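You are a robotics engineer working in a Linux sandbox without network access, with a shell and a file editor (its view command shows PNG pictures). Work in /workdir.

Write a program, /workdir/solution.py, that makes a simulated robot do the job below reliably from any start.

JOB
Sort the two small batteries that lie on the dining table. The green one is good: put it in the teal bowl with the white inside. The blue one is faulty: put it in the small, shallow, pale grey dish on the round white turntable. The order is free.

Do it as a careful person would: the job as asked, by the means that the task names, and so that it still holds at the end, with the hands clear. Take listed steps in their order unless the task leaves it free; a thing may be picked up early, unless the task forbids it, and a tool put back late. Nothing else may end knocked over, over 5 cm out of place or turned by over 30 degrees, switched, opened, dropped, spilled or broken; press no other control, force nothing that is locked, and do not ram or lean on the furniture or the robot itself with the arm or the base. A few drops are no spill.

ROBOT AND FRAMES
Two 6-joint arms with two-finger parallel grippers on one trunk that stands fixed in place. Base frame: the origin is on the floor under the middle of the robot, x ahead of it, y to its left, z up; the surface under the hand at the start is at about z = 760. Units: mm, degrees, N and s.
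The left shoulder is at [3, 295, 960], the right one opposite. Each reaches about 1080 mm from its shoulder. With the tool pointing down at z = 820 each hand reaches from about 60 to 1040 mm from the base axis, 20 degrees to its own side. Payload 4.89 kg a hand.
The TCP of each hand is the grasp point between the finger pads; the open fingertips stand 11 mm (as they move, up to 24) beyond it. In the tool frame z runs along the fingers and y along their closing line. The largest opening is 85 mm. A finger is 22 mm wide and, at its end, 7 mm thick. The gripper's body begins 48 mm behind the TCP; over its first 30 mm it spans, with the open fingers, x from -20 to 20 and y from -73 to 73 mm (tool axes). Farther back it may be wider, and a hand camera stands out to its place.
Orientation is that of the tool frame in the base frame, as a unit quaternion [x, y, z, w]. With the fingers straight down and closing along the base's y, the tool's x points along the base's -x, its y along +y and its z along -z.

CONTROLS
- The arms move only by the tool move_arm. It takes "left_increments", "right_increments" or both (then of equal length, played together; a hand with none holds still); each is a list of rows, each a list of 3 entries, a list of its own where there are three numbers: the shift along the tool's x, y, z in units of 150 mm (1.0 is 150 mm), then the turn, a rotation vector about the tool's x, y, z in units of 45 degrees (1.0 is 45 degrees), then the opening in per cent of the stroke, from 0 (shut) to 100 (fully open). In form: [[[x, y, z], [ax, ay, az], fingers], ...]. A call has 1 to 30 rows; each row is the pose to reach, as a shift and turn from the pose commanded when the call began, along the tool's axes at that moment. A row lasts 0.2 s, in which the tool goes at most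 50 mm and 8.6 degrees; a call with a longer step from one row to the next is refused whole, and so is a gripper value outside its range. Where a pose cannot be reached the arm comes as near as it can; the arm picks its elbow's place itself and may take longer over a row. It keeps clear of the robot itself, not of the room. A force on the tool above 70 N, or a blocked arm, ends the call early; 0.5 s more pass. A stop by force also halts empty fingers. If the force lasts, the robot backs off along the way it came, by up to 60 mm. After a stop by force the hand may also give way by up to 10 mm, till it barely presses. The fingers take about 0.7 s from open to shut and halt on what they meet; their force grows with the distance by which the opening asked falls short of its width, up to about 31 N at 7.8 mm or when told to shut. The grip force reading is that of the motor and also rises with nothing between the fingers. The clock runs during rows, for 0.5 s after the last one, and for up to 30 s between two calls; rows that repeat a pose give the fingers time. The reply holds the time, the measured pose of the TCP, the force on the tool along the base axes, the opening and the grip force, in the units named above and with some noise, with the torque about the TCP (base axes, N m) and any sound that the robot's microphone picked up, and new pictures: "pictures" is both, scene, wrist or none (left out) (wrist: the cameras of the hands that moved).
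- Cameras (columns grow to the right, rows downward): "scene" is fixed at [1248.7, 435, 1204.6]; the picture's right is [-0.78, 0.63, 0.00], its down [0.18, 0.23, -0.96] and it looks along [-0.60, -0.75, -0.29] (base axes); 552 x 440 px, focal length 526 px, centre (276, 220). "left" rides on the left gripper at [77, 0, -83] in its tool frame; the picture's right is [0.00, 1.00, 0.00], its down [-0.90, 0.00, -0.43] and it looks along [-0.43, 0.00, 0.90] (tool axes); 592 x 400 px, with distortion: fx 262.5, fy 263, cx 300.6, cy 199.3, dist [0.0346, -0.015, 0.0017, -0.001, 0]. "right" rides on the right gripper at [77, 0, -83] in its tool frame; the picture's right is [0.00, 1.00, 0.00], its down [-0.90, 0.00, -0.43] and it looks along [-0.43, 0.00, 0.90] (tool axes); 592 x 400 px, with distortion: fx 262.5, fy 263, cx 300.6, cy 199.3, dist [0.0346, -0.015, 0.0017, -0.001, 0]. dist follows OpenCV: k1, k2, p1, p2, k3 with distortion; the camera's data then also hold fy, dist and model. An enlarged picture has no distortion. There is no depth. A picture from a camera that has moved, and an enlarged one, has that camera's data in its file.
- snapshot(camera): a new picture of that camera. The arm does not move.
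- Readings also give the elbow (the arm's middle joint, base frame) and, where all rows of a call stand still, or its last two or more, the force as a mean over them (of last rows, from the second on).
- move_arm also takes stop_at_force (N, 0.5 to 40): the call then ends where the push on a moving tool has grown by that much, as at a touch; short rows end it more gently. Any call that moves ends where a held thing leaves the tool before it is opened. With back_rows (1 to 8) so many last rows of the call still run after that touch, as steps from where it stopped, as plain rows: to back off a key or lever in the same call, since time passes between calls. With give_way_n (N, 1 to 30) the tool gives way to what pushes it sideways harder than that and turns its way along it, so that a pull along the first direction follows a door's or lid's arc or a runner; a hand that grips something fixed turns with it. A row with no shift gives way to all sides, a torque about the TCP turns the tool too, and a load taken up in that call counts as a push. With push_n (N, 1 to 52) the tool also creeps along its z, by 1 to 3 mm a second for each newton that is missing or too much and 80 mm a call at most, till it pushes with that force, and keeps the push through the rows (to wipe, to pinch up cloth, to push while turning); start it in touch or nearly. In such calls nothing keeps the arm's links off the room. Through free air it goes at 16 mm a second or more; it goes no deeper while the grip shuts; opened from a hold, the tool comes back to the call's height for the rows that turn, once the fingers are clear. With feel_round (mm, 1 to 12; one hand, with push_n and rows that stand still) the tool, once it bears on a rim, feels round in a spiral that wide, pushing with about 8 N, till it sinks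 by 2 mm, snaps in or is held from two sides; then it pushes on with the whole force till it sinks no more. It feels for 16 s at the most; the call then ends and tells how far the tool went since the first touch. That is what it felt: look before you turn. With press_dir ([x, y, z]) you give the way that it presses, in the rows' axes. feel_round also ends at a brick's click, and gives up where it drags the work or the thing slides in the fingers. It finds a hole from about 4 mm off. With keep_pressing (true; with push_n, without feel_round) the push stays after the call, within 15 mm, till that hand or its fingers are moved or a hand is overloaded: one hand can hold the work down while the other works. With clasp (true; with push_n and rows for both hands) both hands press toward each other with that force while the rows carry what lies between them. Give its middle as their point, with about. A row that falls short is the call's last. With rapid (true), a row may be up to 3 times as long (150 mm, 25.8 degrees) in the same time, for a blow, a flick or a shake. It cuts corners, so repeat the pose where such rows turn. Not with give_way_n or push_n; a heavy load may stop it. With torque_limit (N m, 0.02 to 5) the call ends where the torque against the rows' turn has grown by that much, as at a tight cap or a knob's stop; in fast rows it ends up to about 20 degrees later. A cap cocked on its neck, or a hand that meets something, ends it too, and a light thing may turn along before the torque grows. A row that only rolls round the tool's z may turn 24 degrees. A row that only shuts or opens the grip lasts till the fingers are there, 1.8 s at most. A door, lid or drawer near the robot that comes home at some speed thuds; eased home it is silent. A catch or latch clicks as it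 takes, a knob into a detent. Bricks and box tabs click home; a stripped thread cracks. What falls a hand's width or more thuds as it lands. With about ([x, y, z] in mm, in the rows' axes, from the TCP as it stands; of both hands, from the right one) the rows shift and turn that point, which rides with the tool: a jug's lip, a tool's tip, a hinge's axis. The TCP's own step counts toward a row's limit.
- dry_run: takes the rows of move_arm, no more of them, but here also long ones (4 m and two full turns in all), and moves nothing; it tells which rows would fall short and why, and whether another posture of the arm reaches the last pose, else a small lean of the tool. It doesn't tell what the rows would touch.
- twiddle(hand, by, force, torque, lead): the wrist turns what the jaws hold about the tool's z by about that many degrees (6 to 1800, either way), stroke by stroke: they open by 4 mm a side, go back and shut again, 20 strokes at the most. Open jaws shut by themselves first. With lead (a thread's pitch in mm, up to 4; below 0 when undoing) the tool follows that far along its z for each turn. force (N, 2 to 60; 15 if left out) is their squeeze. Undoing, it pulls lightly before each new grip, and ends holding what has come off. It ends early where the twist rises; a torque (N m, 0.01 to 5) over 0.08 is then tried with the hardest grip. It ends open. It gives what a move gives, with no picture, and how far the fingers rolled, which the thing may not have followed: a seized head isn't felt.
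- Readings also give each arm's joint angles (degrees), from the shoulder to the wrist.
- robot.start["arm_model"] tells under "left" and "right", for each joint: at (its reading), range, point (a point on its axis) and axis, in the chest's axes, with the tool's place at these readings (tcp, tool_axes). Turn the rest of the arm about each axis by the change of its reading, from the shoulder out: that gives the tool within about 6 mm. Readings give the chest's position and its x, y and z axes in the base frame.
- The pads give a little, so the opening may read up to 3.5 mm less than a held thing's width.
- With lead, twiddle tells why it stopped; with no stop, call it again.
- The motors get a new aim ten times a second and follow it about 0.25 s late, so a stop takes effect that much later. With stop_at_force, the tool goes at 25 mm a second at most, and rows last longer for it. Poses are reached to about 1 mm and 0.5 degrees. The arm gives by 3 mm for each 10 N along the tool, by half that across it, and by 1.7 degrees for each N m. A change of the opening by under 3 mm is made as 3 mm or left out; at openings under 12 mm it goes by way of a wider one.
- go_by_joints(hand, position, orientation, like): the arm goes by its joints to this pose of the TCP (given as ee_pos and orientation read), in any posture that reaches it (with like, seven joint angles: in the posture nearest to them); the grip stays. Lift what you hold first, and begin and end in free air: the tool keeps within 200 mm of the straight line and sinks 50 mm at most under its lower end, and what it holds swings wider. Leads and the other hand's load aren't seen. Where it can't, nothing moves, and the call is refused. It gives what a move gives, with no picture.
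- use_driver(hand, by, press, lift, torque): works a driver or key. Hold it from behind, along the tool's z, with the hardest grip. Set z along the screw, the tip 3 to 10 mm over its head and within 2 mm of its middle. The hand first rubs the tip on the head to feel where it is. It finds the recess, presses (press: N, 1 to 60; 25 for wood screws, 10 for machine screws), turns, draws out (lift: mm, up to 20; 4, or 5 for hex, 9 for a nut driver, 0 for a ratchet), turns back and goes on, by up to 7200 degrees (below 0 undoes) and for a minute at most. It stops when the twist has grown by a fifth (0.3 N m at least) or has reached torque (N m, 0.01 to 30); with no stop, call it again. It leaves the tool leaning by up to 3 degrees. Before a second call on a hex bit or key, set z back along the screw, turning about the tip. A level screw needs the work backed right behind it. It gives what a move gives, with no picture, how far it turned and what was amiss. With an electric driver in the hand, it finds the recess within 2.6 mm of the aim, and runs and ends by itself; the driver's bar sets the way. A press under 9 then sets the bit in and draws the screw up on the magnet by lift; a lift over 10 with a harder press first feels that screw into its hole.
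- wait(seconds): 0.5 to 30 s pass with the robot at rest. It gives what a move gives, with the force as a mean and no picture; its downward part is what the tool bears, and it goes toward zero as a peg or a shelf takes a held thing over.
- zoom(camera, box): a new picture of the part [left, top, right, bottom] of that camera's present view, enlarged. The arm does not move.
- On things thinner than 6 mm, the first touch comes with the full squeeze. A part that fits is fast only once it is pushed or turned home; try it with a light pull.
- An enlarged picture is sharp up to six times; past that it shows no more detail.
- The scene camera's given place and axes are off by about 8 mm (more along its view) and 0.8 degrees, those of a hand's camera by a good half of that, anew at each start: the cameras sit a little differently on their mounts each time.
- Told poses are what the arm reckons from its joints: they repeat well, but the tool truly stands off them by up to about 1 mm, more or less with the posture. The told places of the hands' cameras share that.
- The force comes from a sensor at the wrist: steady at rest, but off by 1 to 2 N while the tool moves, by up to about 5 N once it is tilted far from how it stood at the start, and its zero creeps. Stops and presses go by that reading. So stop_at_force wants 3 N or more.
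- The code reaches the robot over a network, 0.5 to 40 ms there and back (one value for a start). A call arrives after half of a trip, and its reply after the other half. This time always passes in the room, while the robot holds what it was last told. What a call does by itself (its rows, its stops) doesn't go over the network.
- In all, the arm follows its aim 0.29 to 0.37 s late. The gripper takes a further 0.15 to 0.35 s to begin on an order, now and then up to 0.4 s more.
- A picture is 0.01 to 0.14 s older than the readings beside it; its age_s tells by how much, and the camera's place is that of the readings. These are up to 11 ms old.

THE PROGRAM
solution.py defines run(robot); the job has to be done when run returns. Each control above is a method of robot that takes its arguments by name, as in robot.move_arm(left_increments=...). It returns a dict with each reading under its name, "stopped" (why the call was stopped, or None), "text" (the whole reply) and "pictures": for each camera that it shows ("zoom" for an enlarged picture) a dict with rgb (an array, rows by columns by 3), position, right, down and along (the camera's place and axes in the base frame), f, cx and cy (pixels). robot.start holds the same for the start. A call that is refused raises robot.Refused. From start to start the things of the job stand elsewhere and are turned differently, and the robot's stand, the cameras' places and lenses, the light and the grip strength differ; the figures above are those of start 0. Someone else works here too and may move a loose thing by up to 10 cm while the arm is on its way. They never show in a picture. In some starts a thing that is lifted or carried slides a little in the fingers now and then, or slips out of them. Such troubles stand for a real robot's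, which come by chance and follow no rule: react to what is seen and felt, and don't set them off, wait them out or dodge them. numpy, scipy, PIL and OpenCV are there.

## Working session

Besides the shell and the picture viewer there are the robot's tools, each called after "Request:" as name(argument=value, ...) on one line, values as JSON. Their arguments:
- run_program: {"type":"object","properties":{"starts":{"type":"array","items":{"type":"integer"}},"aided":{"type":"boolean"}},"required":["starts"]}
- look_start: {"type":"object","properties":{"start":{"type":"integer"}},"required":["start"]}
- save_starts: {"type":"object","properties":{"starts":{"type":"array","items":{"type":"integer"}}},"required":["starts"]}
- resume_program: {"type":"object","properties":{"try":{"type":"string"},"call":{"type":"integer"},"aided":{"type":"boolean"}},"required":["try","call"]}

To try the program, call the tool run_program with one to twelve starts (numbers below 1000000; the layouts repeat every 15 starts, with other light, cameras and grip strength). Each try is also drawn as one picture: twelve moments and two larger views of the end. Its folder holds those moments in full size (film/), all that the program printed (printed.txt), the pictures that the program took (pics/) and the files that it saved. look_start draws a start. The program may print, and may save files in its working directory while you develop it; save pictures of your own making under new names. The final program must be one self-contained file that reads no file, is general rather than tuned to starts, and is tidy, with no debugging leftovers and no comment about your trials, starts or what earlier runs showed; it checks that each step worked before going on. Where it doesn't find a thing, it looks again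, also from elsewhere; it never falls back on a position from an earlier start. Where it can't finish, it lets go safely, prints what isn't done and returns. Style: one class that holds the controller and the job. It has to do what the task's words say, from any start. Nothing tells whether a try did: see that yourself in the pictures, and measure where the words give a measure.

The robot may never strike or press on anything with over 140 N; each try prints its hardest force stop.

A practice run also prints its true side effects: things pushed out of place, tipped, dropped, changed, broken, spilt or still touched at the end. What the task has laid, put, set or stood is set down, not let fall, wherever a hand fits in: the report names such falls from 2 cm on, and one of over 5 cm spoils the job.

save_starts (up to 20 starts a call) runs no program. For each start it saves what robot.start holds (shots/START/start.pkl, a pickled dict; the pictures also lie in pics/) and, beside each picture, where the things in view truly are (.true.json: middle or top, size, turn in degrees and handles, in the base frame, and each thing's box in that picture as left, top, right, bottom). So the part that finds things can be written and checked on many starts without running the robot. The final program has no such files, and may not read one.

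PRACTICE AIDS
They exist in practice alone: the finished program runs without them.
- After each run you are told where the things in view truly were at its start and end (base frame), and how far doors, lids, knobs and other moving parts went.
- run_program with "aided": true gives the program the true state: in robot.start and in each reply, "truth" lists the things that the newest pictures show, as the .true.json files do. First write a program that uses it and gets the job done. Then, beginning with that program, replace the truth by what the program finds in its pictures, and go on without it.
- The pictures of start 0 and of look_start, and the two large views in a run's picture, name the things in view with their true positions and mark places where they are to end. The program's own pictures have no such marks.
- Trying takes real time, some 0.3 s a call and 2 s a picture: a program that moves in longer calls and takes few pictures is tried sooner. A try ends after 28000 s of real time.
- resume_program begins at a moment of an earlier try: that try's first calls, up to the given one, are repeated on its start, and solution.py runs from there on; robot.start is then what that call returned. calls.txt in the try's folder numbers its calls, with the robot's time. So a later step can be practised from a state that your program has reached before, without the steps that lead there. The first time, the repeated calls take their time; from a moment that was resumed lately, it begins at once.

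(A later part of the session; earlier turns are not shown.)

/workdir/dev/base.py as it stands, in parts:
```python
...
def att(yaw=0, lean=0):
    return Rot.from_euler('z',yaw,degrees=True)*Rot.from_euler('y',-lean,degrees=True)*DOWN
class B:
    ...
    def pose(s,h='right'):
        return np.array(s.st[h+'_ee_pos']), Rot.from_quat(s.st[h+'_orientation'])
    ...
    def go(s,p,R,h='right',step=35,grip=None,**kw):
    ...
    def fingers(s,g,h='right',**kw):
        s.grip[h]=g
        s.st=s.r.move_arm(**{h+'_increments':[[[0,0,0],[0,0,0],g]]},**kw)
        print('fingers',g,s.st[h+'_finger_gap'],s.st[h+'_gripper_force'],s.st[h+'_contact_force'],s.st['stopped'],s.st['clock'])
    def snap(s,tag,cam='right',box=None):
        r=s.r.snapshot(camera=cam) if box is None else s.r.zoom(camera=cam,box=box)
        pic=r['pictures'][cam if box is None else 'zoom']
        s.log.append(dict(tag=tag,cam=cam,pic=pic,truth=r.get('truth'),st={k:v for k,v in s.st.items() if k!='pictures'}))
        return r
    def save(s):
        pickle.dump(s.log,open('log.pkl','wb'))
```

View /workdir/runs/002_start10/film.png

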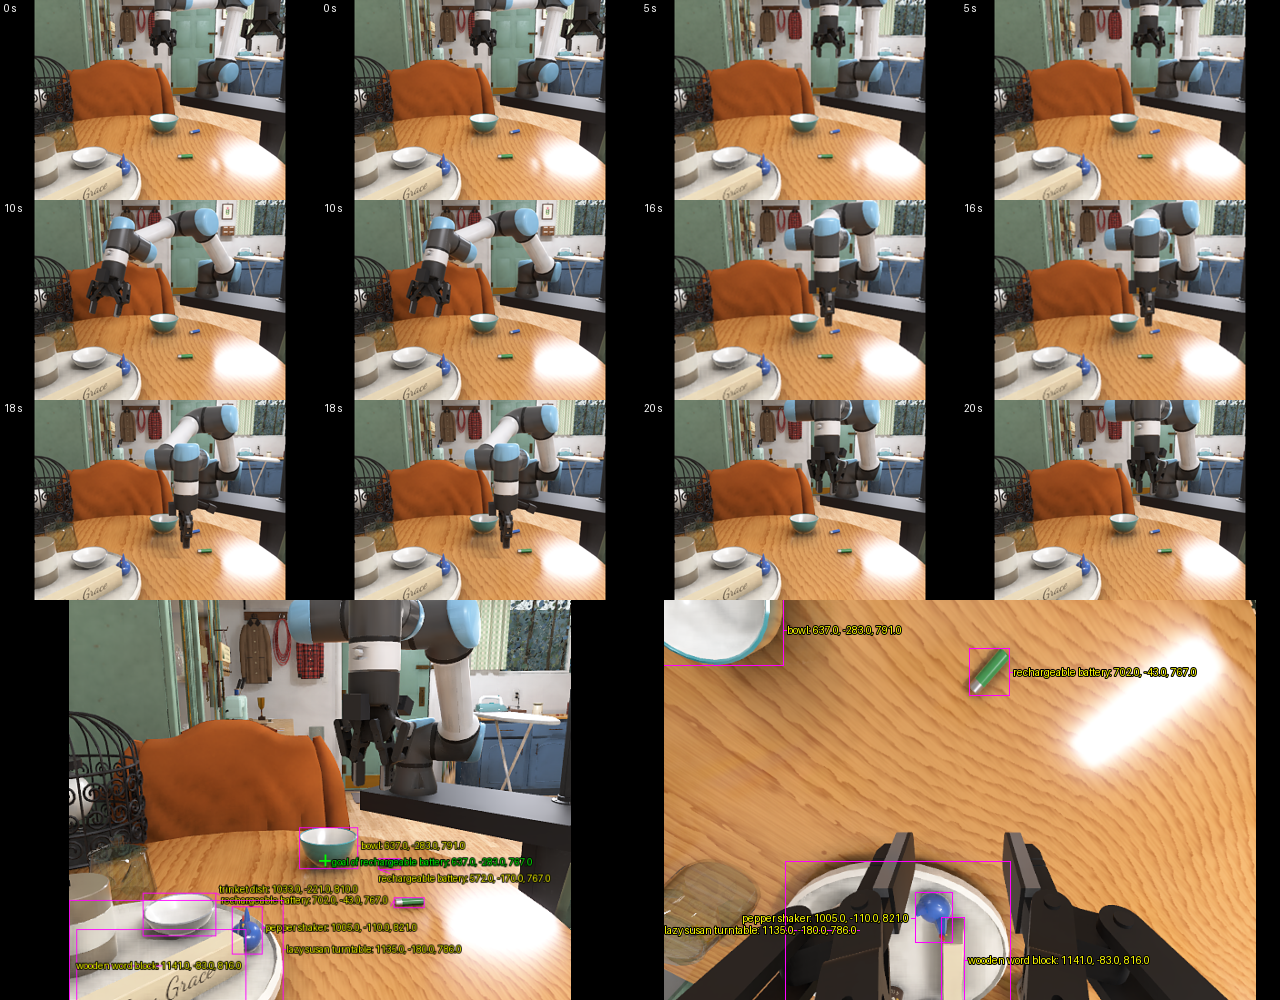

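```bash
cd /workdir; cat > dev/mont.py <<'E'
import sys,cv2,numpy as np
def mont(ims,cols,out,scale=1,labels=None):
    h=max(i.shape[0] for i in ims); w=max(i.shape[1] for i in ims)
    T=[]
    for k,i in enumerate(ims):
        if i.ndim==2: i=np.dstack([i]*3)
        i=np.ascontiguousarray(np.pad(i,((0,h-i.shape[0]),(0,w-i.shape[1]),(0,0))))
        if scale!=1: i=cv2.resize(i,None,fx=scale,fy=scale,interpolation=cv2.INTER_AREA if scale<1 else cv2.INTER_CUBIC)
        if labels: cv2.putText(i,str(labels[k]),(3,14),0,0.45,(255,0,0),1,cv2.LINE_AA)
        T.append(i)
    while len(T)%cols: T.append(np.zeros_like(T[0]))
    cv2.imwrite(out,np.vstack([np.hstack(T[k:k+cols]) for k in range(0,len(T),cols)])[:,:,::-1])
if __name__=='__main__':
    fs=sys.argv[4:]
    mont([cv2.imread(f)[:,:,::-1] for f in fs],int(sys.argv[2]),sys.argv[1],float(sys.argv[3]),[f.split('/')[-1] for f in fs])
E
P=runs/002_start10/pics; python3 dev/mont.py dev/m.png 3 1 $P/005_right.png $P/013_right.png $P/014_zoom.png $P/016_right.png $P/020_right.png $P/024_right.png
python3 - <<'E'
import pickle
L=pickle.load(open('/workdir/runs/002_start10/log.pkl','rb'))
seen=set()
for l in L:
    for t in l['truth']:
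        k=str(t)
        if k not in seen: seen.add(k); print(l['tag'],t)
E
```

```text
survey {'name': 'rechargeable battery', 'centre': [777.0, -70.0, 767.0], 'size': [49.0, 14.0, 13.0], 'yaw': -45.0, 'tilt': 0, 'foot_top_z': [760.0, 773.0]}
survey {'name': 'bowl', 'centre': [637.0, -283.0, 791.0], 'size': [124.0, 118.0, 61.0], 'yaw': -45.0, 'tilt': 0, 'foot_top_z': [760.0, 821.0]}
survey {'name': 'rechargeable battery', 'centre': [572.0, -170.0, 767.0], 'size': [49.0, 14.0, 13.0], 'yaw': -19.0, 'tilt': 0, 'foot_top_z': [760.0, 773.0]}
survey {'name': 'trinket dish', 'centre': [1033.0, -221.0, 810.0], 'size': [100.0, 95.0, 32.0], 'yaw': -115.0, 'tilt': 0, 'foot_top_z': [794.0, 826.0]}
dish0 {'name': 'pepper shaker', 'centre': [1005.0, -110.0, 821.0], 'size': [59.0, 42.0, 55.0], 'yaw': 45.0, 'tilt': 0, 'foot_top_z': [794.0, 849.0]}
dish0 {'name': 'glass teapot lid', 'centre': [1011.0, -445.0, 862.0], 'size': [98.0, 98.0, 38.0], 'yaw': -45.0, 'tilt': 0, 'foot_top_z': [843.0, 881.0]}
dish0 {'name': 'glass teapot', 'centre': [1010.0, -457.0, 807.0], 'size': [190.0, 112.0, 94.0], 'yaw': 85.0, 'tilt': 0, 'foot_top_z': [760.0, 854.0]}
dish0 {'name': 'jar candle', 'centre': [1164.0, -248.0, 844.0], 'size': [90.0, 90.0, 100.0], 'yaw': -115.0, 'tilt': 0, 'foot_top_z': [794.0, 894.0]}
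dish0 {'name': 'lazy susan turntable', 'centre': [1135.0, -180.0, 786.0], 'handles': [[963.0, -100.0, 786.0]], 'moves': 'turns', 'axis': [0.0, 0.0, 1.0], 'pivot': [1135.0, -180.0, 760.0], 'now': -70.0, 'shut_open': [0.0, 360.0]}
dish0 {'name': 'wooden word block', 'centre': [1141.0, -83.0, 816.0], 'size': [200.0, 30.0, 45.0], 'yaw': 179.0, 'tilt': 0, 'foot_top_z': [794.0, 839.0]}
dish0 {'name': 'toothpick tin', 'centre': [1232.0, -197.0, 839.0], 'size': [46.0, 46.0, 90.0], 'yaw': -115.0, 'tilt': 0, 'foot_top_z': [794.0, 884.0]}
dish1 {'name': 'salt shaker', 'centre': [1281.0, -129.0, 829.0], 'size': [75.0, 53.0, 70.0], 'yaw': 85.0, 'tilt': 1, 'foot_top_z': [793.0, 865.0]}
green {'name': 'rechargeable battery', 'centre': [702.0, -43.0, 767.0], 'size': [49.0, 14.0, 13.0], 'yaw': -43.0, 'tilt': 0, 'foot_top_z': [760.0, 773.0]}
green {'name': 'cane chair', 'centre': [798.0, 146.0, 505.0], 'size': [476.0, 574.0, 1010.0], 'yaw': 45.0, 'tilt': 0, 'foot_top_z': [0.0, 1010.0]}
```

View /workdir/dev/m.png

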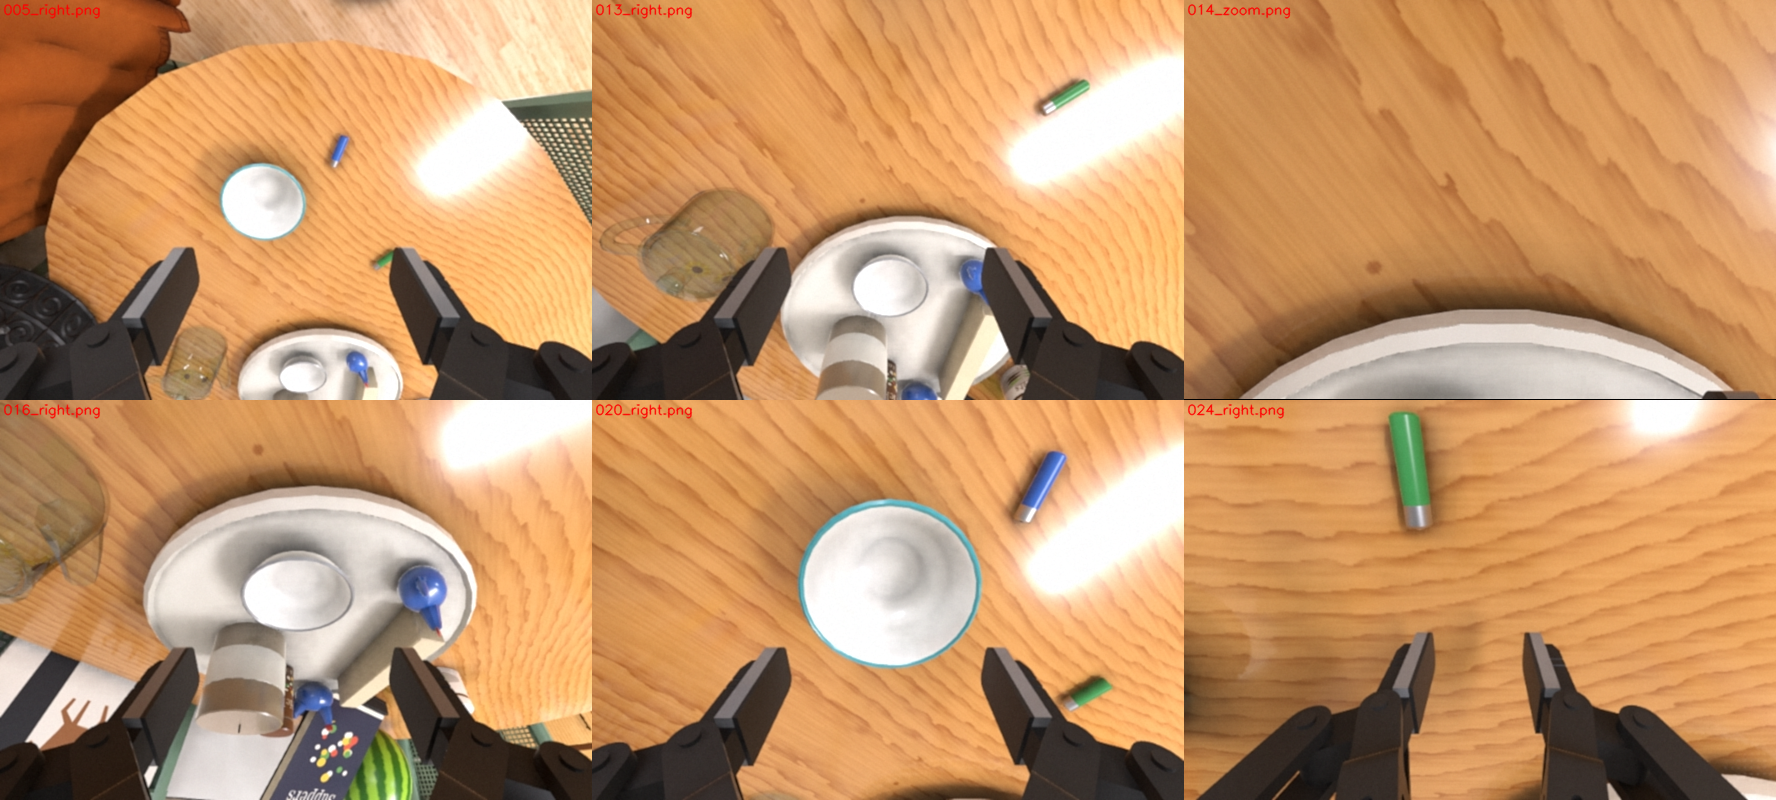

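```bash
cd /workdir; cat dev/base.py > solution.py; cat >> solution.py <<'E'
def proj(pic,P):
    d=np.array(P)-pic['position']; z=d@pic['along']
    return pic['cx']+pic['f']*(d@pic['right'])/z, pic['cy']+pic['f']*(d@pic['down'])/z
def run(robot):
    b=B(robot)
    p,R=b.pose('left')
    b.go([p[0],p[1],1200],R,'left'); b.go([480,330,1230],att(),'left')
    b.go([800,-240,1050],att())
    sc=robot.start['pictures']['scene']
    u,v=proj(sc,[800,-240,1100]); box=[int(u-100),int(v-90),int(u+100),int(v+70)]
    for g in (100,80,47,33,16):
        b.fingers(g); b.snap('g%d'%g,'scene',box)
    b.go([800,-240,1050],att(90))
    b.snap('side','scene',box)
    b.go([760,-250,830],att(0))
    for g,step,f in ((100,5,4),(80,2,4),(47,2,3),(33,1,3),(16,1.5,3),(0,1,3)):
        b.fingers(g)
        b.go([760,-250,797 if g<70 else 785],att(0))
        b.go([760,-250,768 if g<70 else 758],att(0),step=step,stop_at_force=f)
        print(b.st['text'].split('\n')[:2])
        b.st=robot.wait(seconds=0.5); print('   wait',b.st['right_ee_pos'],b.st['right_contact_force'])
        b.go([760,-250,800],att(0))
    b.go([760,-250,950],att(0))
    b.save()
E
```

```text
(no output)
```

Request:
run_program(starts=[8])

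```text
start 8: the program ran to its end; ended at 65 s after 47 calls; force stops 0; side effects: none; picture: runs/003_start8/film.png
truly, at the start (base frame, mm): rechargeable battery middle [742.0, -105.0, 767.0], turned -45.0 degrees; bowl middle [601.0, -318.0, 791.0], turned -45.0 degrees; rechargeable battery middle [532.0, -175.0, 767.0], turned 31.0 degrees; trinket dish middle [998.0, -256.0, 810.0], turned -115.0 degrees; glass teapot lid middle [976.0, -480.0, 862.0], turned -45.0 degrees; glass teapot middle [975.0, -493.0, 807.0], turned 85.0 degrees
truly, at the end (base frame, mm): rechargeable battery middle [742.0, -105.0, 767.0], turned -45.0 degrees; bowl middle [601.0, -318.0, 791.0], turned -45.0 degrees; rechargeable battery middle [532.0, -175.0, 767.0], turned 31.0 degrees; trinket dish middle [998.0, -256.0, 810.0], turned -115.0 degrees; pepper shaker middle [969.0, -145.0, 821.0], turned 45.0 degrees; glass teapot lid middle [976.0, -480.0, 862.0], turned -45.0 degrees; glass teapot middle [975.0, -493.0, 807.0], turned 85.0 degrees; lazy susan turntable middle [1100.0, -216.0, 786.0], turned to -70.0 degrees (shut 0.0, open 360.0); jar candle middle [1128.0, -284.0, 844.0], turned -115.0 degrees; wooden word block middle [1106.0, -119.0, 816.0], turned 179.0 degrees
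truly, parts that move: lazy susan turntable turns from 0 (shut) to 360 (open) degrees: -70 at the start, -70 to -70 on the way, -70 at the end
2.7, 43.0, 0.0, 83.0, 125.9, 89.6, 2.5] F [-0.1, 0.1, -0.6] gap 40.0 0.1 t 39.7
fingers 33 28.2 0.1 [0.2, 0.1, -0.4] None 41.0
go right [ 760 -250  797] -> [ 759.8 -249.5  797.4] rot err 0.3 None [3.0, 43.2, 0.0, 82.9, 126.0, 90.1, 3.2] F [0.4, 0.1, -0.3] gap 28.2 0.1 t 41.9
go right [ 760 -250  768] -> [ 760.3 -249.5  784. ] rot err 0.3 stopped in row 16 (right hand): the force on the tool changed by as much as was asked; the commanded pose now lies on the row's line, as far along as the tool got [3.0, 44.3, 0.0, 83.2, 127.5, 90.1, 3.2] F [-0.4, -0.1, 1.1] gap 28.2 0.1 t 45.7
['clock: 45.7', 'left_ee_pos: [480.0, 330.1, 1230.9]']
   wait [760.3, -249.5, 784.0] [-0.3, -0.1, 0.2]
go right [ 760 -250  800] -> [ 759.4 -250.3  799.6] rot err 0.4 None [2.9, 42.9, 0.0, 83.0, 125.9, 90.1, 2.7] F [0.3, 0.0, 0.0] gap 28.2 0.1 t 47.6
fingers 16 13.1 0.0 [-0.1, 0.0, -0.1] None 49.3
go right [ 760 -250  797] -> [ 759.6 -250.3  796.8] rot err 0.4 None [2.8, 43.1, 0.0, 83.1, 126.2, 89.7, 2.9] F [-0.3, -0.5, 0.1] gap 13.1 0.1 t 50.2
go right [ 760 -250  768] -> [ 759.6 -250.3  784.4] rot err 0.3 stopped in row 11 (right hand): the force on the tool changed by as much as was asked; the commanded pose now lies on the row's line, as far along as the tool got [2.8, 44.2, 0.0, 83.3, 127.5, 89.8, 2.9] F [0.7, -0.3, 0.3] gap 13.1 0.1 t 53.0
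['clock: 53.0', 'left_ee_pos: [480.0, 330.1, 1230.9]']
   wait [759.6, -250.4, 784.4] [0.3, -0.2, -0.1]
go right [ 760 -250  800] -> [ 760.5 -249.5  799.9] rot err 0.3 None [3.1, 43.1, 0.0, 82.6, 125.7, 90.2, 3.2] F [0.3, -0.2, -0.1] gap 13.1 0.1 t 54.9
fingers 0 0.0 21.6 [0.1, -0.1, 0.0] None 56.2
go right [ 760 -250  797] -> [ 759.8 -249.6  797. ] rot err 0.3 None [3.1, 43.2, 0.0, 82.9, 126.1, 90.2, 3.1] F [0.9, 0.1, 0.4] gap 0.0 21.3 t 57.1
go right [ 760 -250  768] -> [ 760.3 -249.7  783.9] rot err 0.4 stopped in row 17 (right hand): the force on the tool changed by as much as was asked; the commanded pose now lies on the row's line, as far along as the tool got [2.9, 44.3, 0.0, 83.2, 127.4, 89.9, 2.6] F [-0.1, 0.0, 0.9] gap 0.0 22.0 t 61.1
['clock: 61.1', 'left_ee_pos: [480.0, 330.1, 1230.9]']
   wait [760.3, -249.7, 783.9] [0.1, -0.2, 0.6]
go right [ 760 -250  800] -> [ 759.7 -250.6  799.9] rot err 0.3 None [2.8, 42.9, 0.0, 82.9, 125.8, 89.9, 3.1] F [-0.3, 0.5, -0.5] gap 0.0 21.9 t 63.0
go right [ 760 -250  950] -> [ 759.8 -249.4  950.8] rot err 0.5 None [3.1, 33.5, 0.0, 74.6, 108.3, 90.4, 2.8] F [-0.3, -0.3, -0.4] gap 0.0 21.6 t 64.7
```

```bash
cd /workdir; grep -E "fingers|wait|768|758" runs/003_start8/printed.txt | sed -e 's/stopped in row.*tool got/STOP/' | cut -c1-200; python3 - <<'E'
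import pickle,numpy as np,cv2,sys
sys.path.insert(0,'dev')
from mont import mont
L=pickle.load(open('/workdir/runs/003_start8/log.pkl','rb'))
ims=[]
for l in L:
    p=l['pic']; t=np.array(l['st']['right_ee_pos'])
    Y,Z=np.meshgrid(np.arange(-125,125,0.5),np.arange(170,-40,-0.5))
    P=np.stack([np.full_like(Y,t[0]),t[1]+Y,t[2]+Z],-1)-p['position']
    z=P@p['along']
    im=cv2.remap(p['rgb'],(p['cx']+p['f']*(P@p['right'])/z).astype('f'),(p['cy']+p['f']*(P@p['down'])/z).astype('f'),cv2.INTER_CUBIC)
    im=(255*(im/255.)**0.6).astype('uint8')
    for y in range(-120,121,20): cv2.line(im,(250+2*y,0),(250+2*y,420),(0,255,0) if y else (255,0,0),1)
    for zz in range(-40,170,20): cv2.line(im,(0,340-2*zz),(500,340-2*zz),(0,255,0) if zz else (255,0,0),1)
    ims.append(im)
mont(ims,3,'dev/m.png',1,[l['tag'] for l in L])
E
```

```text
fingers 100 85.1 0.0 [0.0, 0.0, 0.5] None 8.2
fingers 80 68.5 0.1 [-0.1, 0.0, 0.5] None 9.7
fingers 47 40.3 0.0 [0.1, -0.1, 0.3] None 11.2
fingers 33 28.2 0.0 [-0.1, -0.1, 0.4] None 12.6
fingers 16 13.1 0.0 [0.0, 0.1, 0.4] None 13.9
fingers 100 85.1 0.1 [0.5, 0.2, 0.4] None 22.3
go right [ 760 -250  758] -> [ 760.6 -249.6  771.3] rot err 0.3 STOP [3.0, 45.4, 0.0, 83.3, 128.7, 90.1, 3.2] F [0.4, -0.6, 1.2] gap 85.1 0.1 t 25.0
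   wait [760.6, -249.6, 771.3] [0.7, -0.7, 0.6]
fingers 80 67.8 0.0 [0.3, 0.0, -0.5] None 28.2
go right [ 760 -250  758] -> [ 759.8 -250.8  776.9] rot err 0.3 STOP [2.9, 44.8, 0.0, 83.4, 128.2, 90.1, 3.1] F [-0.1, -0.8, 1.7] gap 67.8 0.2 t 31.0
   wait [759.8, -250.7, 777.0] [-0.2, -0.8, 1.3]
fingers 47 40.0 0.1 [-0.1, 0.3, -0.2] None 34.4
go right [ 760 -250  768] -> [ 760.2 -249.6  782.8] rot err 0.3 STOP [3.0, 44.4, 0.0, 83.2, 127.6, 90.1, 3.2] F [0.0, -0.2, 0.7] gap 40.0 0.1 t 37.8
   wait [760.2, -249.5, 782.8] [-0.2, -0.2, 0.2]
fingers 33 28.2 0.1 [0.2, 0.1, -0.4] None 41.0
go right [ 760 -250  768] -> [ 760.3 -249.5  784. ] rot err 0.3 STOP [3.0, 44.3, 0.0, 83.2, 127.5, 90.1, 3.2] F [-0.4, -0.1, 1.1] gap 28.2 0.1 t 45.7
   wait [760.3, -249.5, 784.0] [-0.3, -0.1, 0.2]
fingers 16 13.1 0.0 [-0.1, 0.0, -0.1] None 49.3
go right [ 760 -250  768] -> [ 759.6 -250.3  784.4] rot err 0.3 STOP [2.8, 44.2, 0.0, 83.3, 127.5, 89.8, 2.9] F [0.7, -0.3, 0.3] gap 13.1 0.1 t 53.0
   wait [759.6, -250.4, 784.4] [0.3, -0.2, -0.1]
fingers 0 0.0 21.6 [0.1, -0.1, 0.0] None 56.2
go right [ 760 -250  768] -> [ 760.3 -249.7  783.9] rot err 0.4 STOP [2.9, 44.3, 0.0, 83.2, 127.4, 89.9, 2.6] F [-0.1, 0.0, 0.9] gap 0.0 22.0 t 61.1
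   wait [760.3, -249.7, 783.9] [0.1, -0.2, 0.6]
```

View /workdir/dev/m.png

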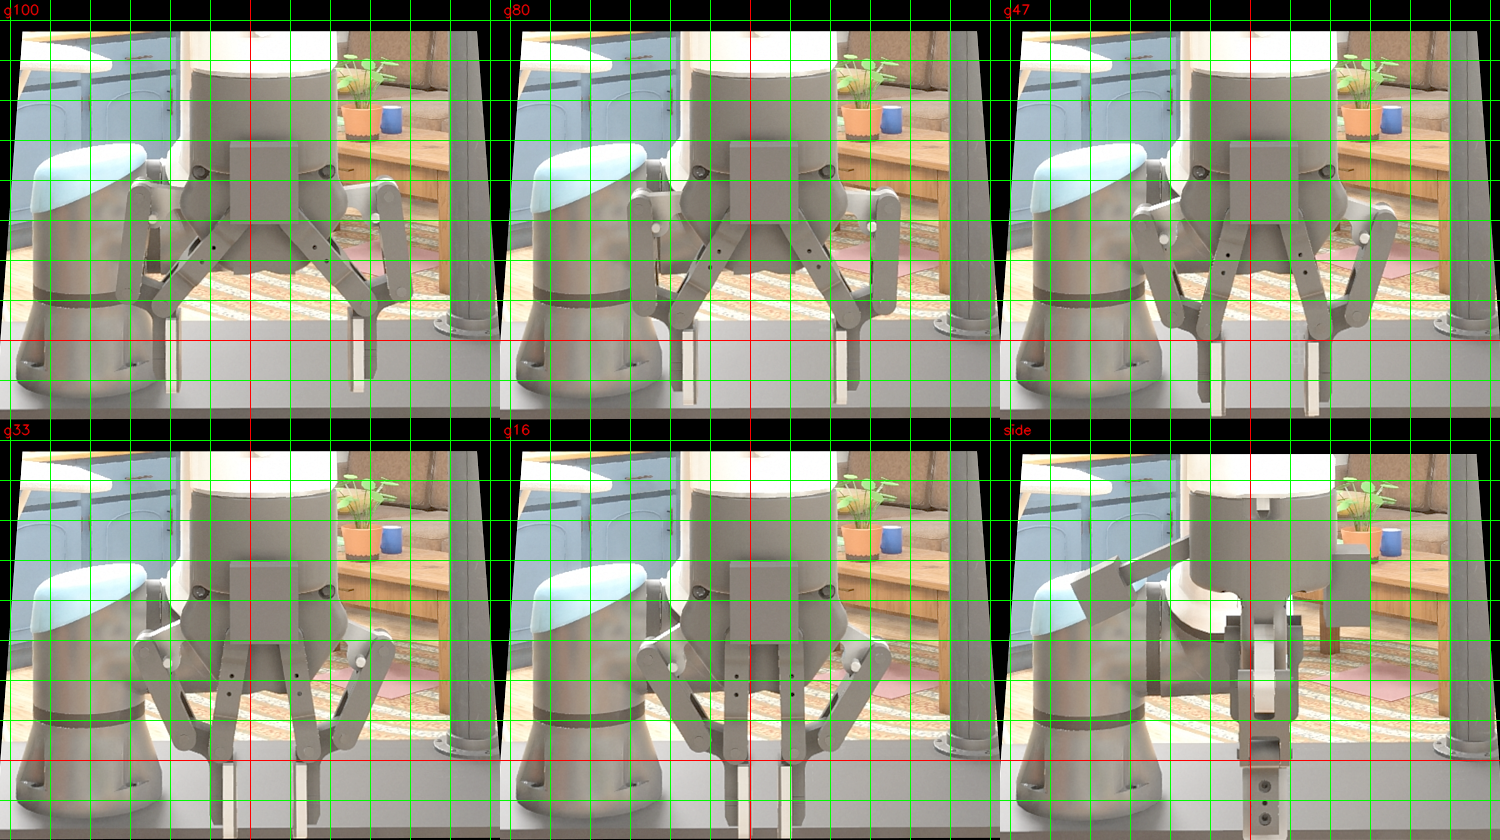

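```bash
cd /workdir; cat > dev/colors.py <<'E'
import pickle, json, numpy as np, cv2, sys
sys.path.insert(0,'dev')
from mont import mont
def project(pic,P):
    d=P-pic['position']; z=d@pic['along']; x=d@pic['right']/z; y=d@pic['down']/z
    k1,k2,p1,p2,k3=pic.get('dist',np.zeros(5)); r2=x*x+y*y; g=1+k1*r2+k2*r2*r2
    return pic['cx']+pic['f']*(x*g+2*p1*x*y+p2*(r2+2*x*x)), pic['cy']+pic.get('fy',pic['f'])*(y*g+p1*(r2+2*y*y)+2*p2*x*y)
ims=[];lab=[]
for s in range(20):
    d=pickle.load(open(f'shots/{s}/start.pkl','rb'))
    for c in ('right','left'):
        pic=d['pictures'][c]
        for t in json.load(open(f'shots/{s}/pics/000_{c}.true.json'))['things']:
            if 'battery' not in t['name']: continue
            a=np.radians(t['yaw']); e=np.array([np.cos(a),np.sin(a),0]); n=np.array([-e[1],e[0],0])
            U,V=np.meshgrid(np.arange(-45,45,.75),np.arange(-25,25,.75))
            P=np.array(t['centre'])+U[...,None]*e+V[...,None]*n
            u,v=project(pic,P)
            im=cv2.remap(pic['rgb'],u.astype('f'),v.astype('f'),cv2.INTER_LINEAR)
            f=im.astype('f')+8
            bl=(f[...,2]-f[...,:2].max(-1))/f.max(-1); gr=(f[...,1]-f[...,[0,2]].max(-1))/f.max(-1)
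            m=np.maximum(bl,gr)
            vis=np.dstack([(m>0.08)*255,(m>0.18)*255,(m>0.3)*255]).astype('uint8')
            ims.append(np.vstack([im,vis])); lab.append(f'{s}{c[0]}')
mont(ims,13,'dev/m.png',1,lab)
E
python3 dev/colors.py
```

```text
(no output)
```

View /workdir/dev/m.png

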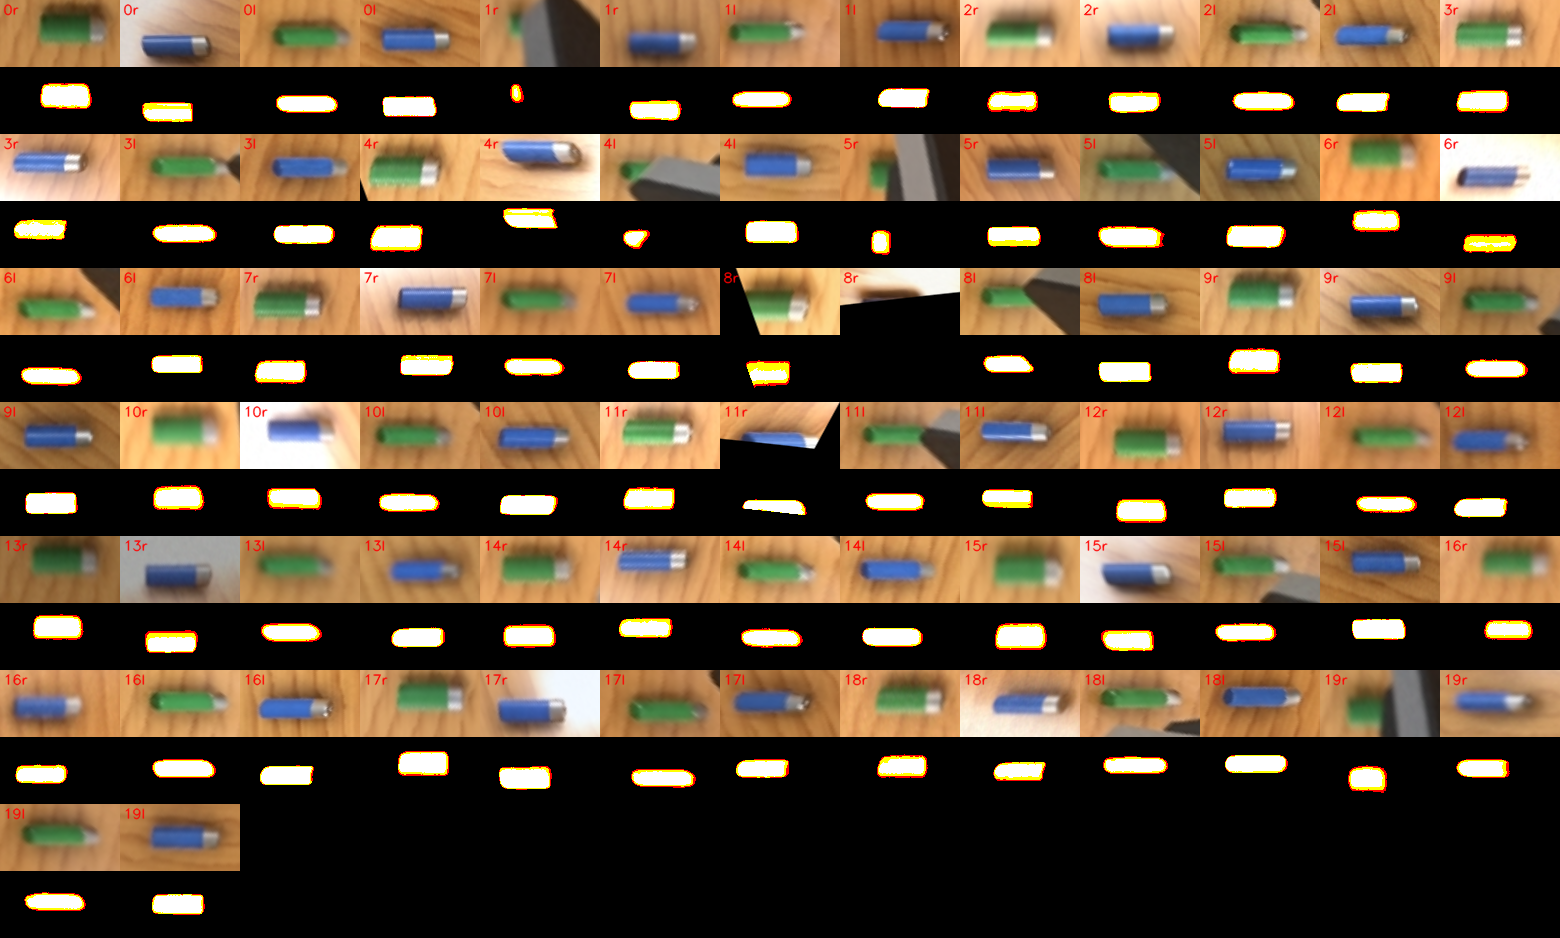

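```bash
cd /workdir; cat > dev/v1.py <<'E'
from types import SimpleNamespace as Thing
import cv2
import numpy as np
from scipy.spatial.transform import Rotation

TABLE_Z=760.0
UP=np.array([0,0,1.0])
class Sorter:
    def __init__(s, robot):
        s.robot=robot; s.state=robot.start; s.gap={'left':85,'right':85}; s.log=[]
    def pose(s,hand='right'):
        return np.array(s.state[hand+'_ee_pos']), Rotation.from_quat(s.state[hand+'_orientation'])
    @staticmethod
    def attitude(yaw=0,lean=0):
        return Rotation.from_euler('ZY',[yaw,180-lean],degrees=True)
    def move(s,p,R=None,hand='right',speed=175,**kw):
        while True:
            p0,R0=s.pose(hand)
            R=R0 if R is None else R
            d=R0.inv().apply(np.array(p,float)-p0); w=(R0.inv()*R).as_rotvec(degrees=True)
            n=int(np.ceil(max(1,np.linalg.norm(d)/(speed*.2),np.linalg.norm(w)/7.5)))
            rows=[[(d*k/n/150).tolist(),(w*k/n/45).tolist(),s.gap[hand]/.85] for k in range(1,min(n,30)+1)]
            s.state=s.robot.move_arm(**{hand+'_increments':rows},**kw)
            if n<=30 or s.state['stopped']: break
        print('move',np.round(p,1),s.state[hand+'_ee_pos'],'gap',s.state[hand+'_finger_gap'],'F',s.state[hand+'_contact_force'],'t',s.state['clock'],(s.state['stopped'] or '')[:150])
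        return not s.state['stopped']
    def fingers(s,g):
        s.gap['right']=g
        s.state=s.robot.move_arm(right_increments=[[[0,0,0],[0,0,0],g/.85]])
        print('fingers',g,s.state['right_finger_gap'],s.state['right_gripper_force'],s.state['right_contact_force'],s.state['stopped'],s.state['clock'])
    def look(s,tag):
        r=s.robot.snapshot(camera='right')
        s.truth=r['truth']
        s.log.append(dict(tag=tag,pic=r['pictures']['right'],truth=r['truth'],st={k:v for k,v in s.state.items() if k not in('pictures','text','truth')}))
        print('look',tag,[(t['name'][:4],t['centre'],t['yaw'],t['tilt']) for t in s.truth if t['name'] in('rechargeable battery','bowl','trinket dish')])
    def thing(s,name,near=None):
        c=[t for t in s.truth if name in t['name']]
        if near is not None: c.sort(key=lambda t:np.linalg.norm(np.array(t['centre'][:2])-near[:2]))
        return np.array(c[0]['centre']),c[0]['yaw']
    def job(s):
        p,R=s.pose('left')
        s.move([p[0],p[1],1200],R,'left'); s.move([480,330,1230],s.attitude(),'left')
        s.move([560,-220,1090],s.attitude()); s.look('view1')
        s.move([720,-200,1050],s.attitude()); s.look('view2')
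        s.move([850,-240,1010],s.attitude(10,15)); s.look('view3')
        bats=sorted([np.array(t['centre']) for t in s.truth if 'battery' in t['name']],key=lambda c:-c[0])
        for colour,c,goal in (('green',bats[0],'bowl'),('blue',bats[1],'trinket')):
            for attempt in range(4):
                ok=s.pick(colour,c)
                if ok: ok=s.place(colour,goal)
                if ok: break
                p,R=s.pose(); s.move([p[0],p[1],950]); s.fingers(85); s.look('lost')
                other=bats[1] if colour=='green' else s.thing('bowl')[0]
                cs=[np.array(t['centre']) for t in s.truth if 'battery' in t['name']]
                c=max(cs,key=lambda q:np.linalg.norm(q-other))
        s.move([720,-200,1050],s.attitude()); s.look('end')
    def pick(s,colour,c):
        s.gap['right']=38
        for k in range(3):
            c,yaw=s.thing('battery',c); yaw=(yaw+90)%180-90
            R=s.attitude(yaw)
            p,_=s.pose()
            if p[2]<890: s.move([p[0],p[1],900])
            s.move([c[0],c[1],900],R); s.look('hover_'+colour)
            if np.linalg.norm(s.thing('battery',c)[0]-c)>3: continue
            s.move([c[0],c[1],c[2]+63],R); s.look('low_'+colour)
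            if np.linalg.norm(s.thing('battery',c)[0]-c)>3: continue
            s.move([c[0],c[1],c[2]+25],R,speed=25,stop_at_force=4)
            s.move([c[0],c[1],c[2]+8],R,speed=10,stop_at_force=3)
            s.move(s.pose()[0]+2*UP,R); s.look('bottom_'+colour)
            if np.linalg.norm(s.thing('battery',c)[0]-c)>3: continue
            s.fingers(0)
            s.move(s.pose()[0]+30*UP,R,speed=75); s.look('held_'+colour)
            return s.state['right_finger_gap']>6
        return False
    def place(s,colour,goal):
        p,R=s.pose()
        z=870 if goal=='bowl' else 900
        if not s.move([p[0],p[1],z]): return False
        for k in range(3):
            c,_=s.thing(goal)
            az=np.degrees(np.arctan2(c[1]+420,c[0]-60)); r=np.hypot(c[1]+420,c[0]-60)
            R=s.attitude(az,0 if goal=='bowl' else (28 if r>970 else 20))
            q=c-R.apply([0,0,18])
            if not s.move([q[0],q[1],z],R): return False
            s.look('above_'+goal)
            if np.linalg.norm(s.thing(goal)[0]-c)>3: continue
            s.move([q[0],q[1],z-15 if goal=='bowl' else z-30],R); s.look('near_'+goal)
            if np.linalg.norm(s.thing(goal)[0]-c)>3: s.move([q[0],q[1],z],R); continue
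            s.move([q[0],q[1],780 if goal=='bowl' else 815],R,speed=12,stop_at_force=3); s.look('touch_'+goal)
            if s.state['right_finger_gap']<6: return False
            if np.linalg.norm(s.thing(goal)[0]-c)>8: s.move([q[0],q[1],z],R); continue
            s.fingers(26); s.look('open_'+goal)
            s.move([q[0],q[1],z+20],R,speed=75); s.look('after_'+goal)
            return True
def run(robot):
    import pickle
    s=Sorter(robot)
    try: s.job()
    finally: pickle.dump(s.log,open('log.pkl','wb'))
E
cp dev/v1.py solution.py; df -h /workdir | tail -1
```

```text
/dev/vda        252G  1.5G   80G   2% /
```

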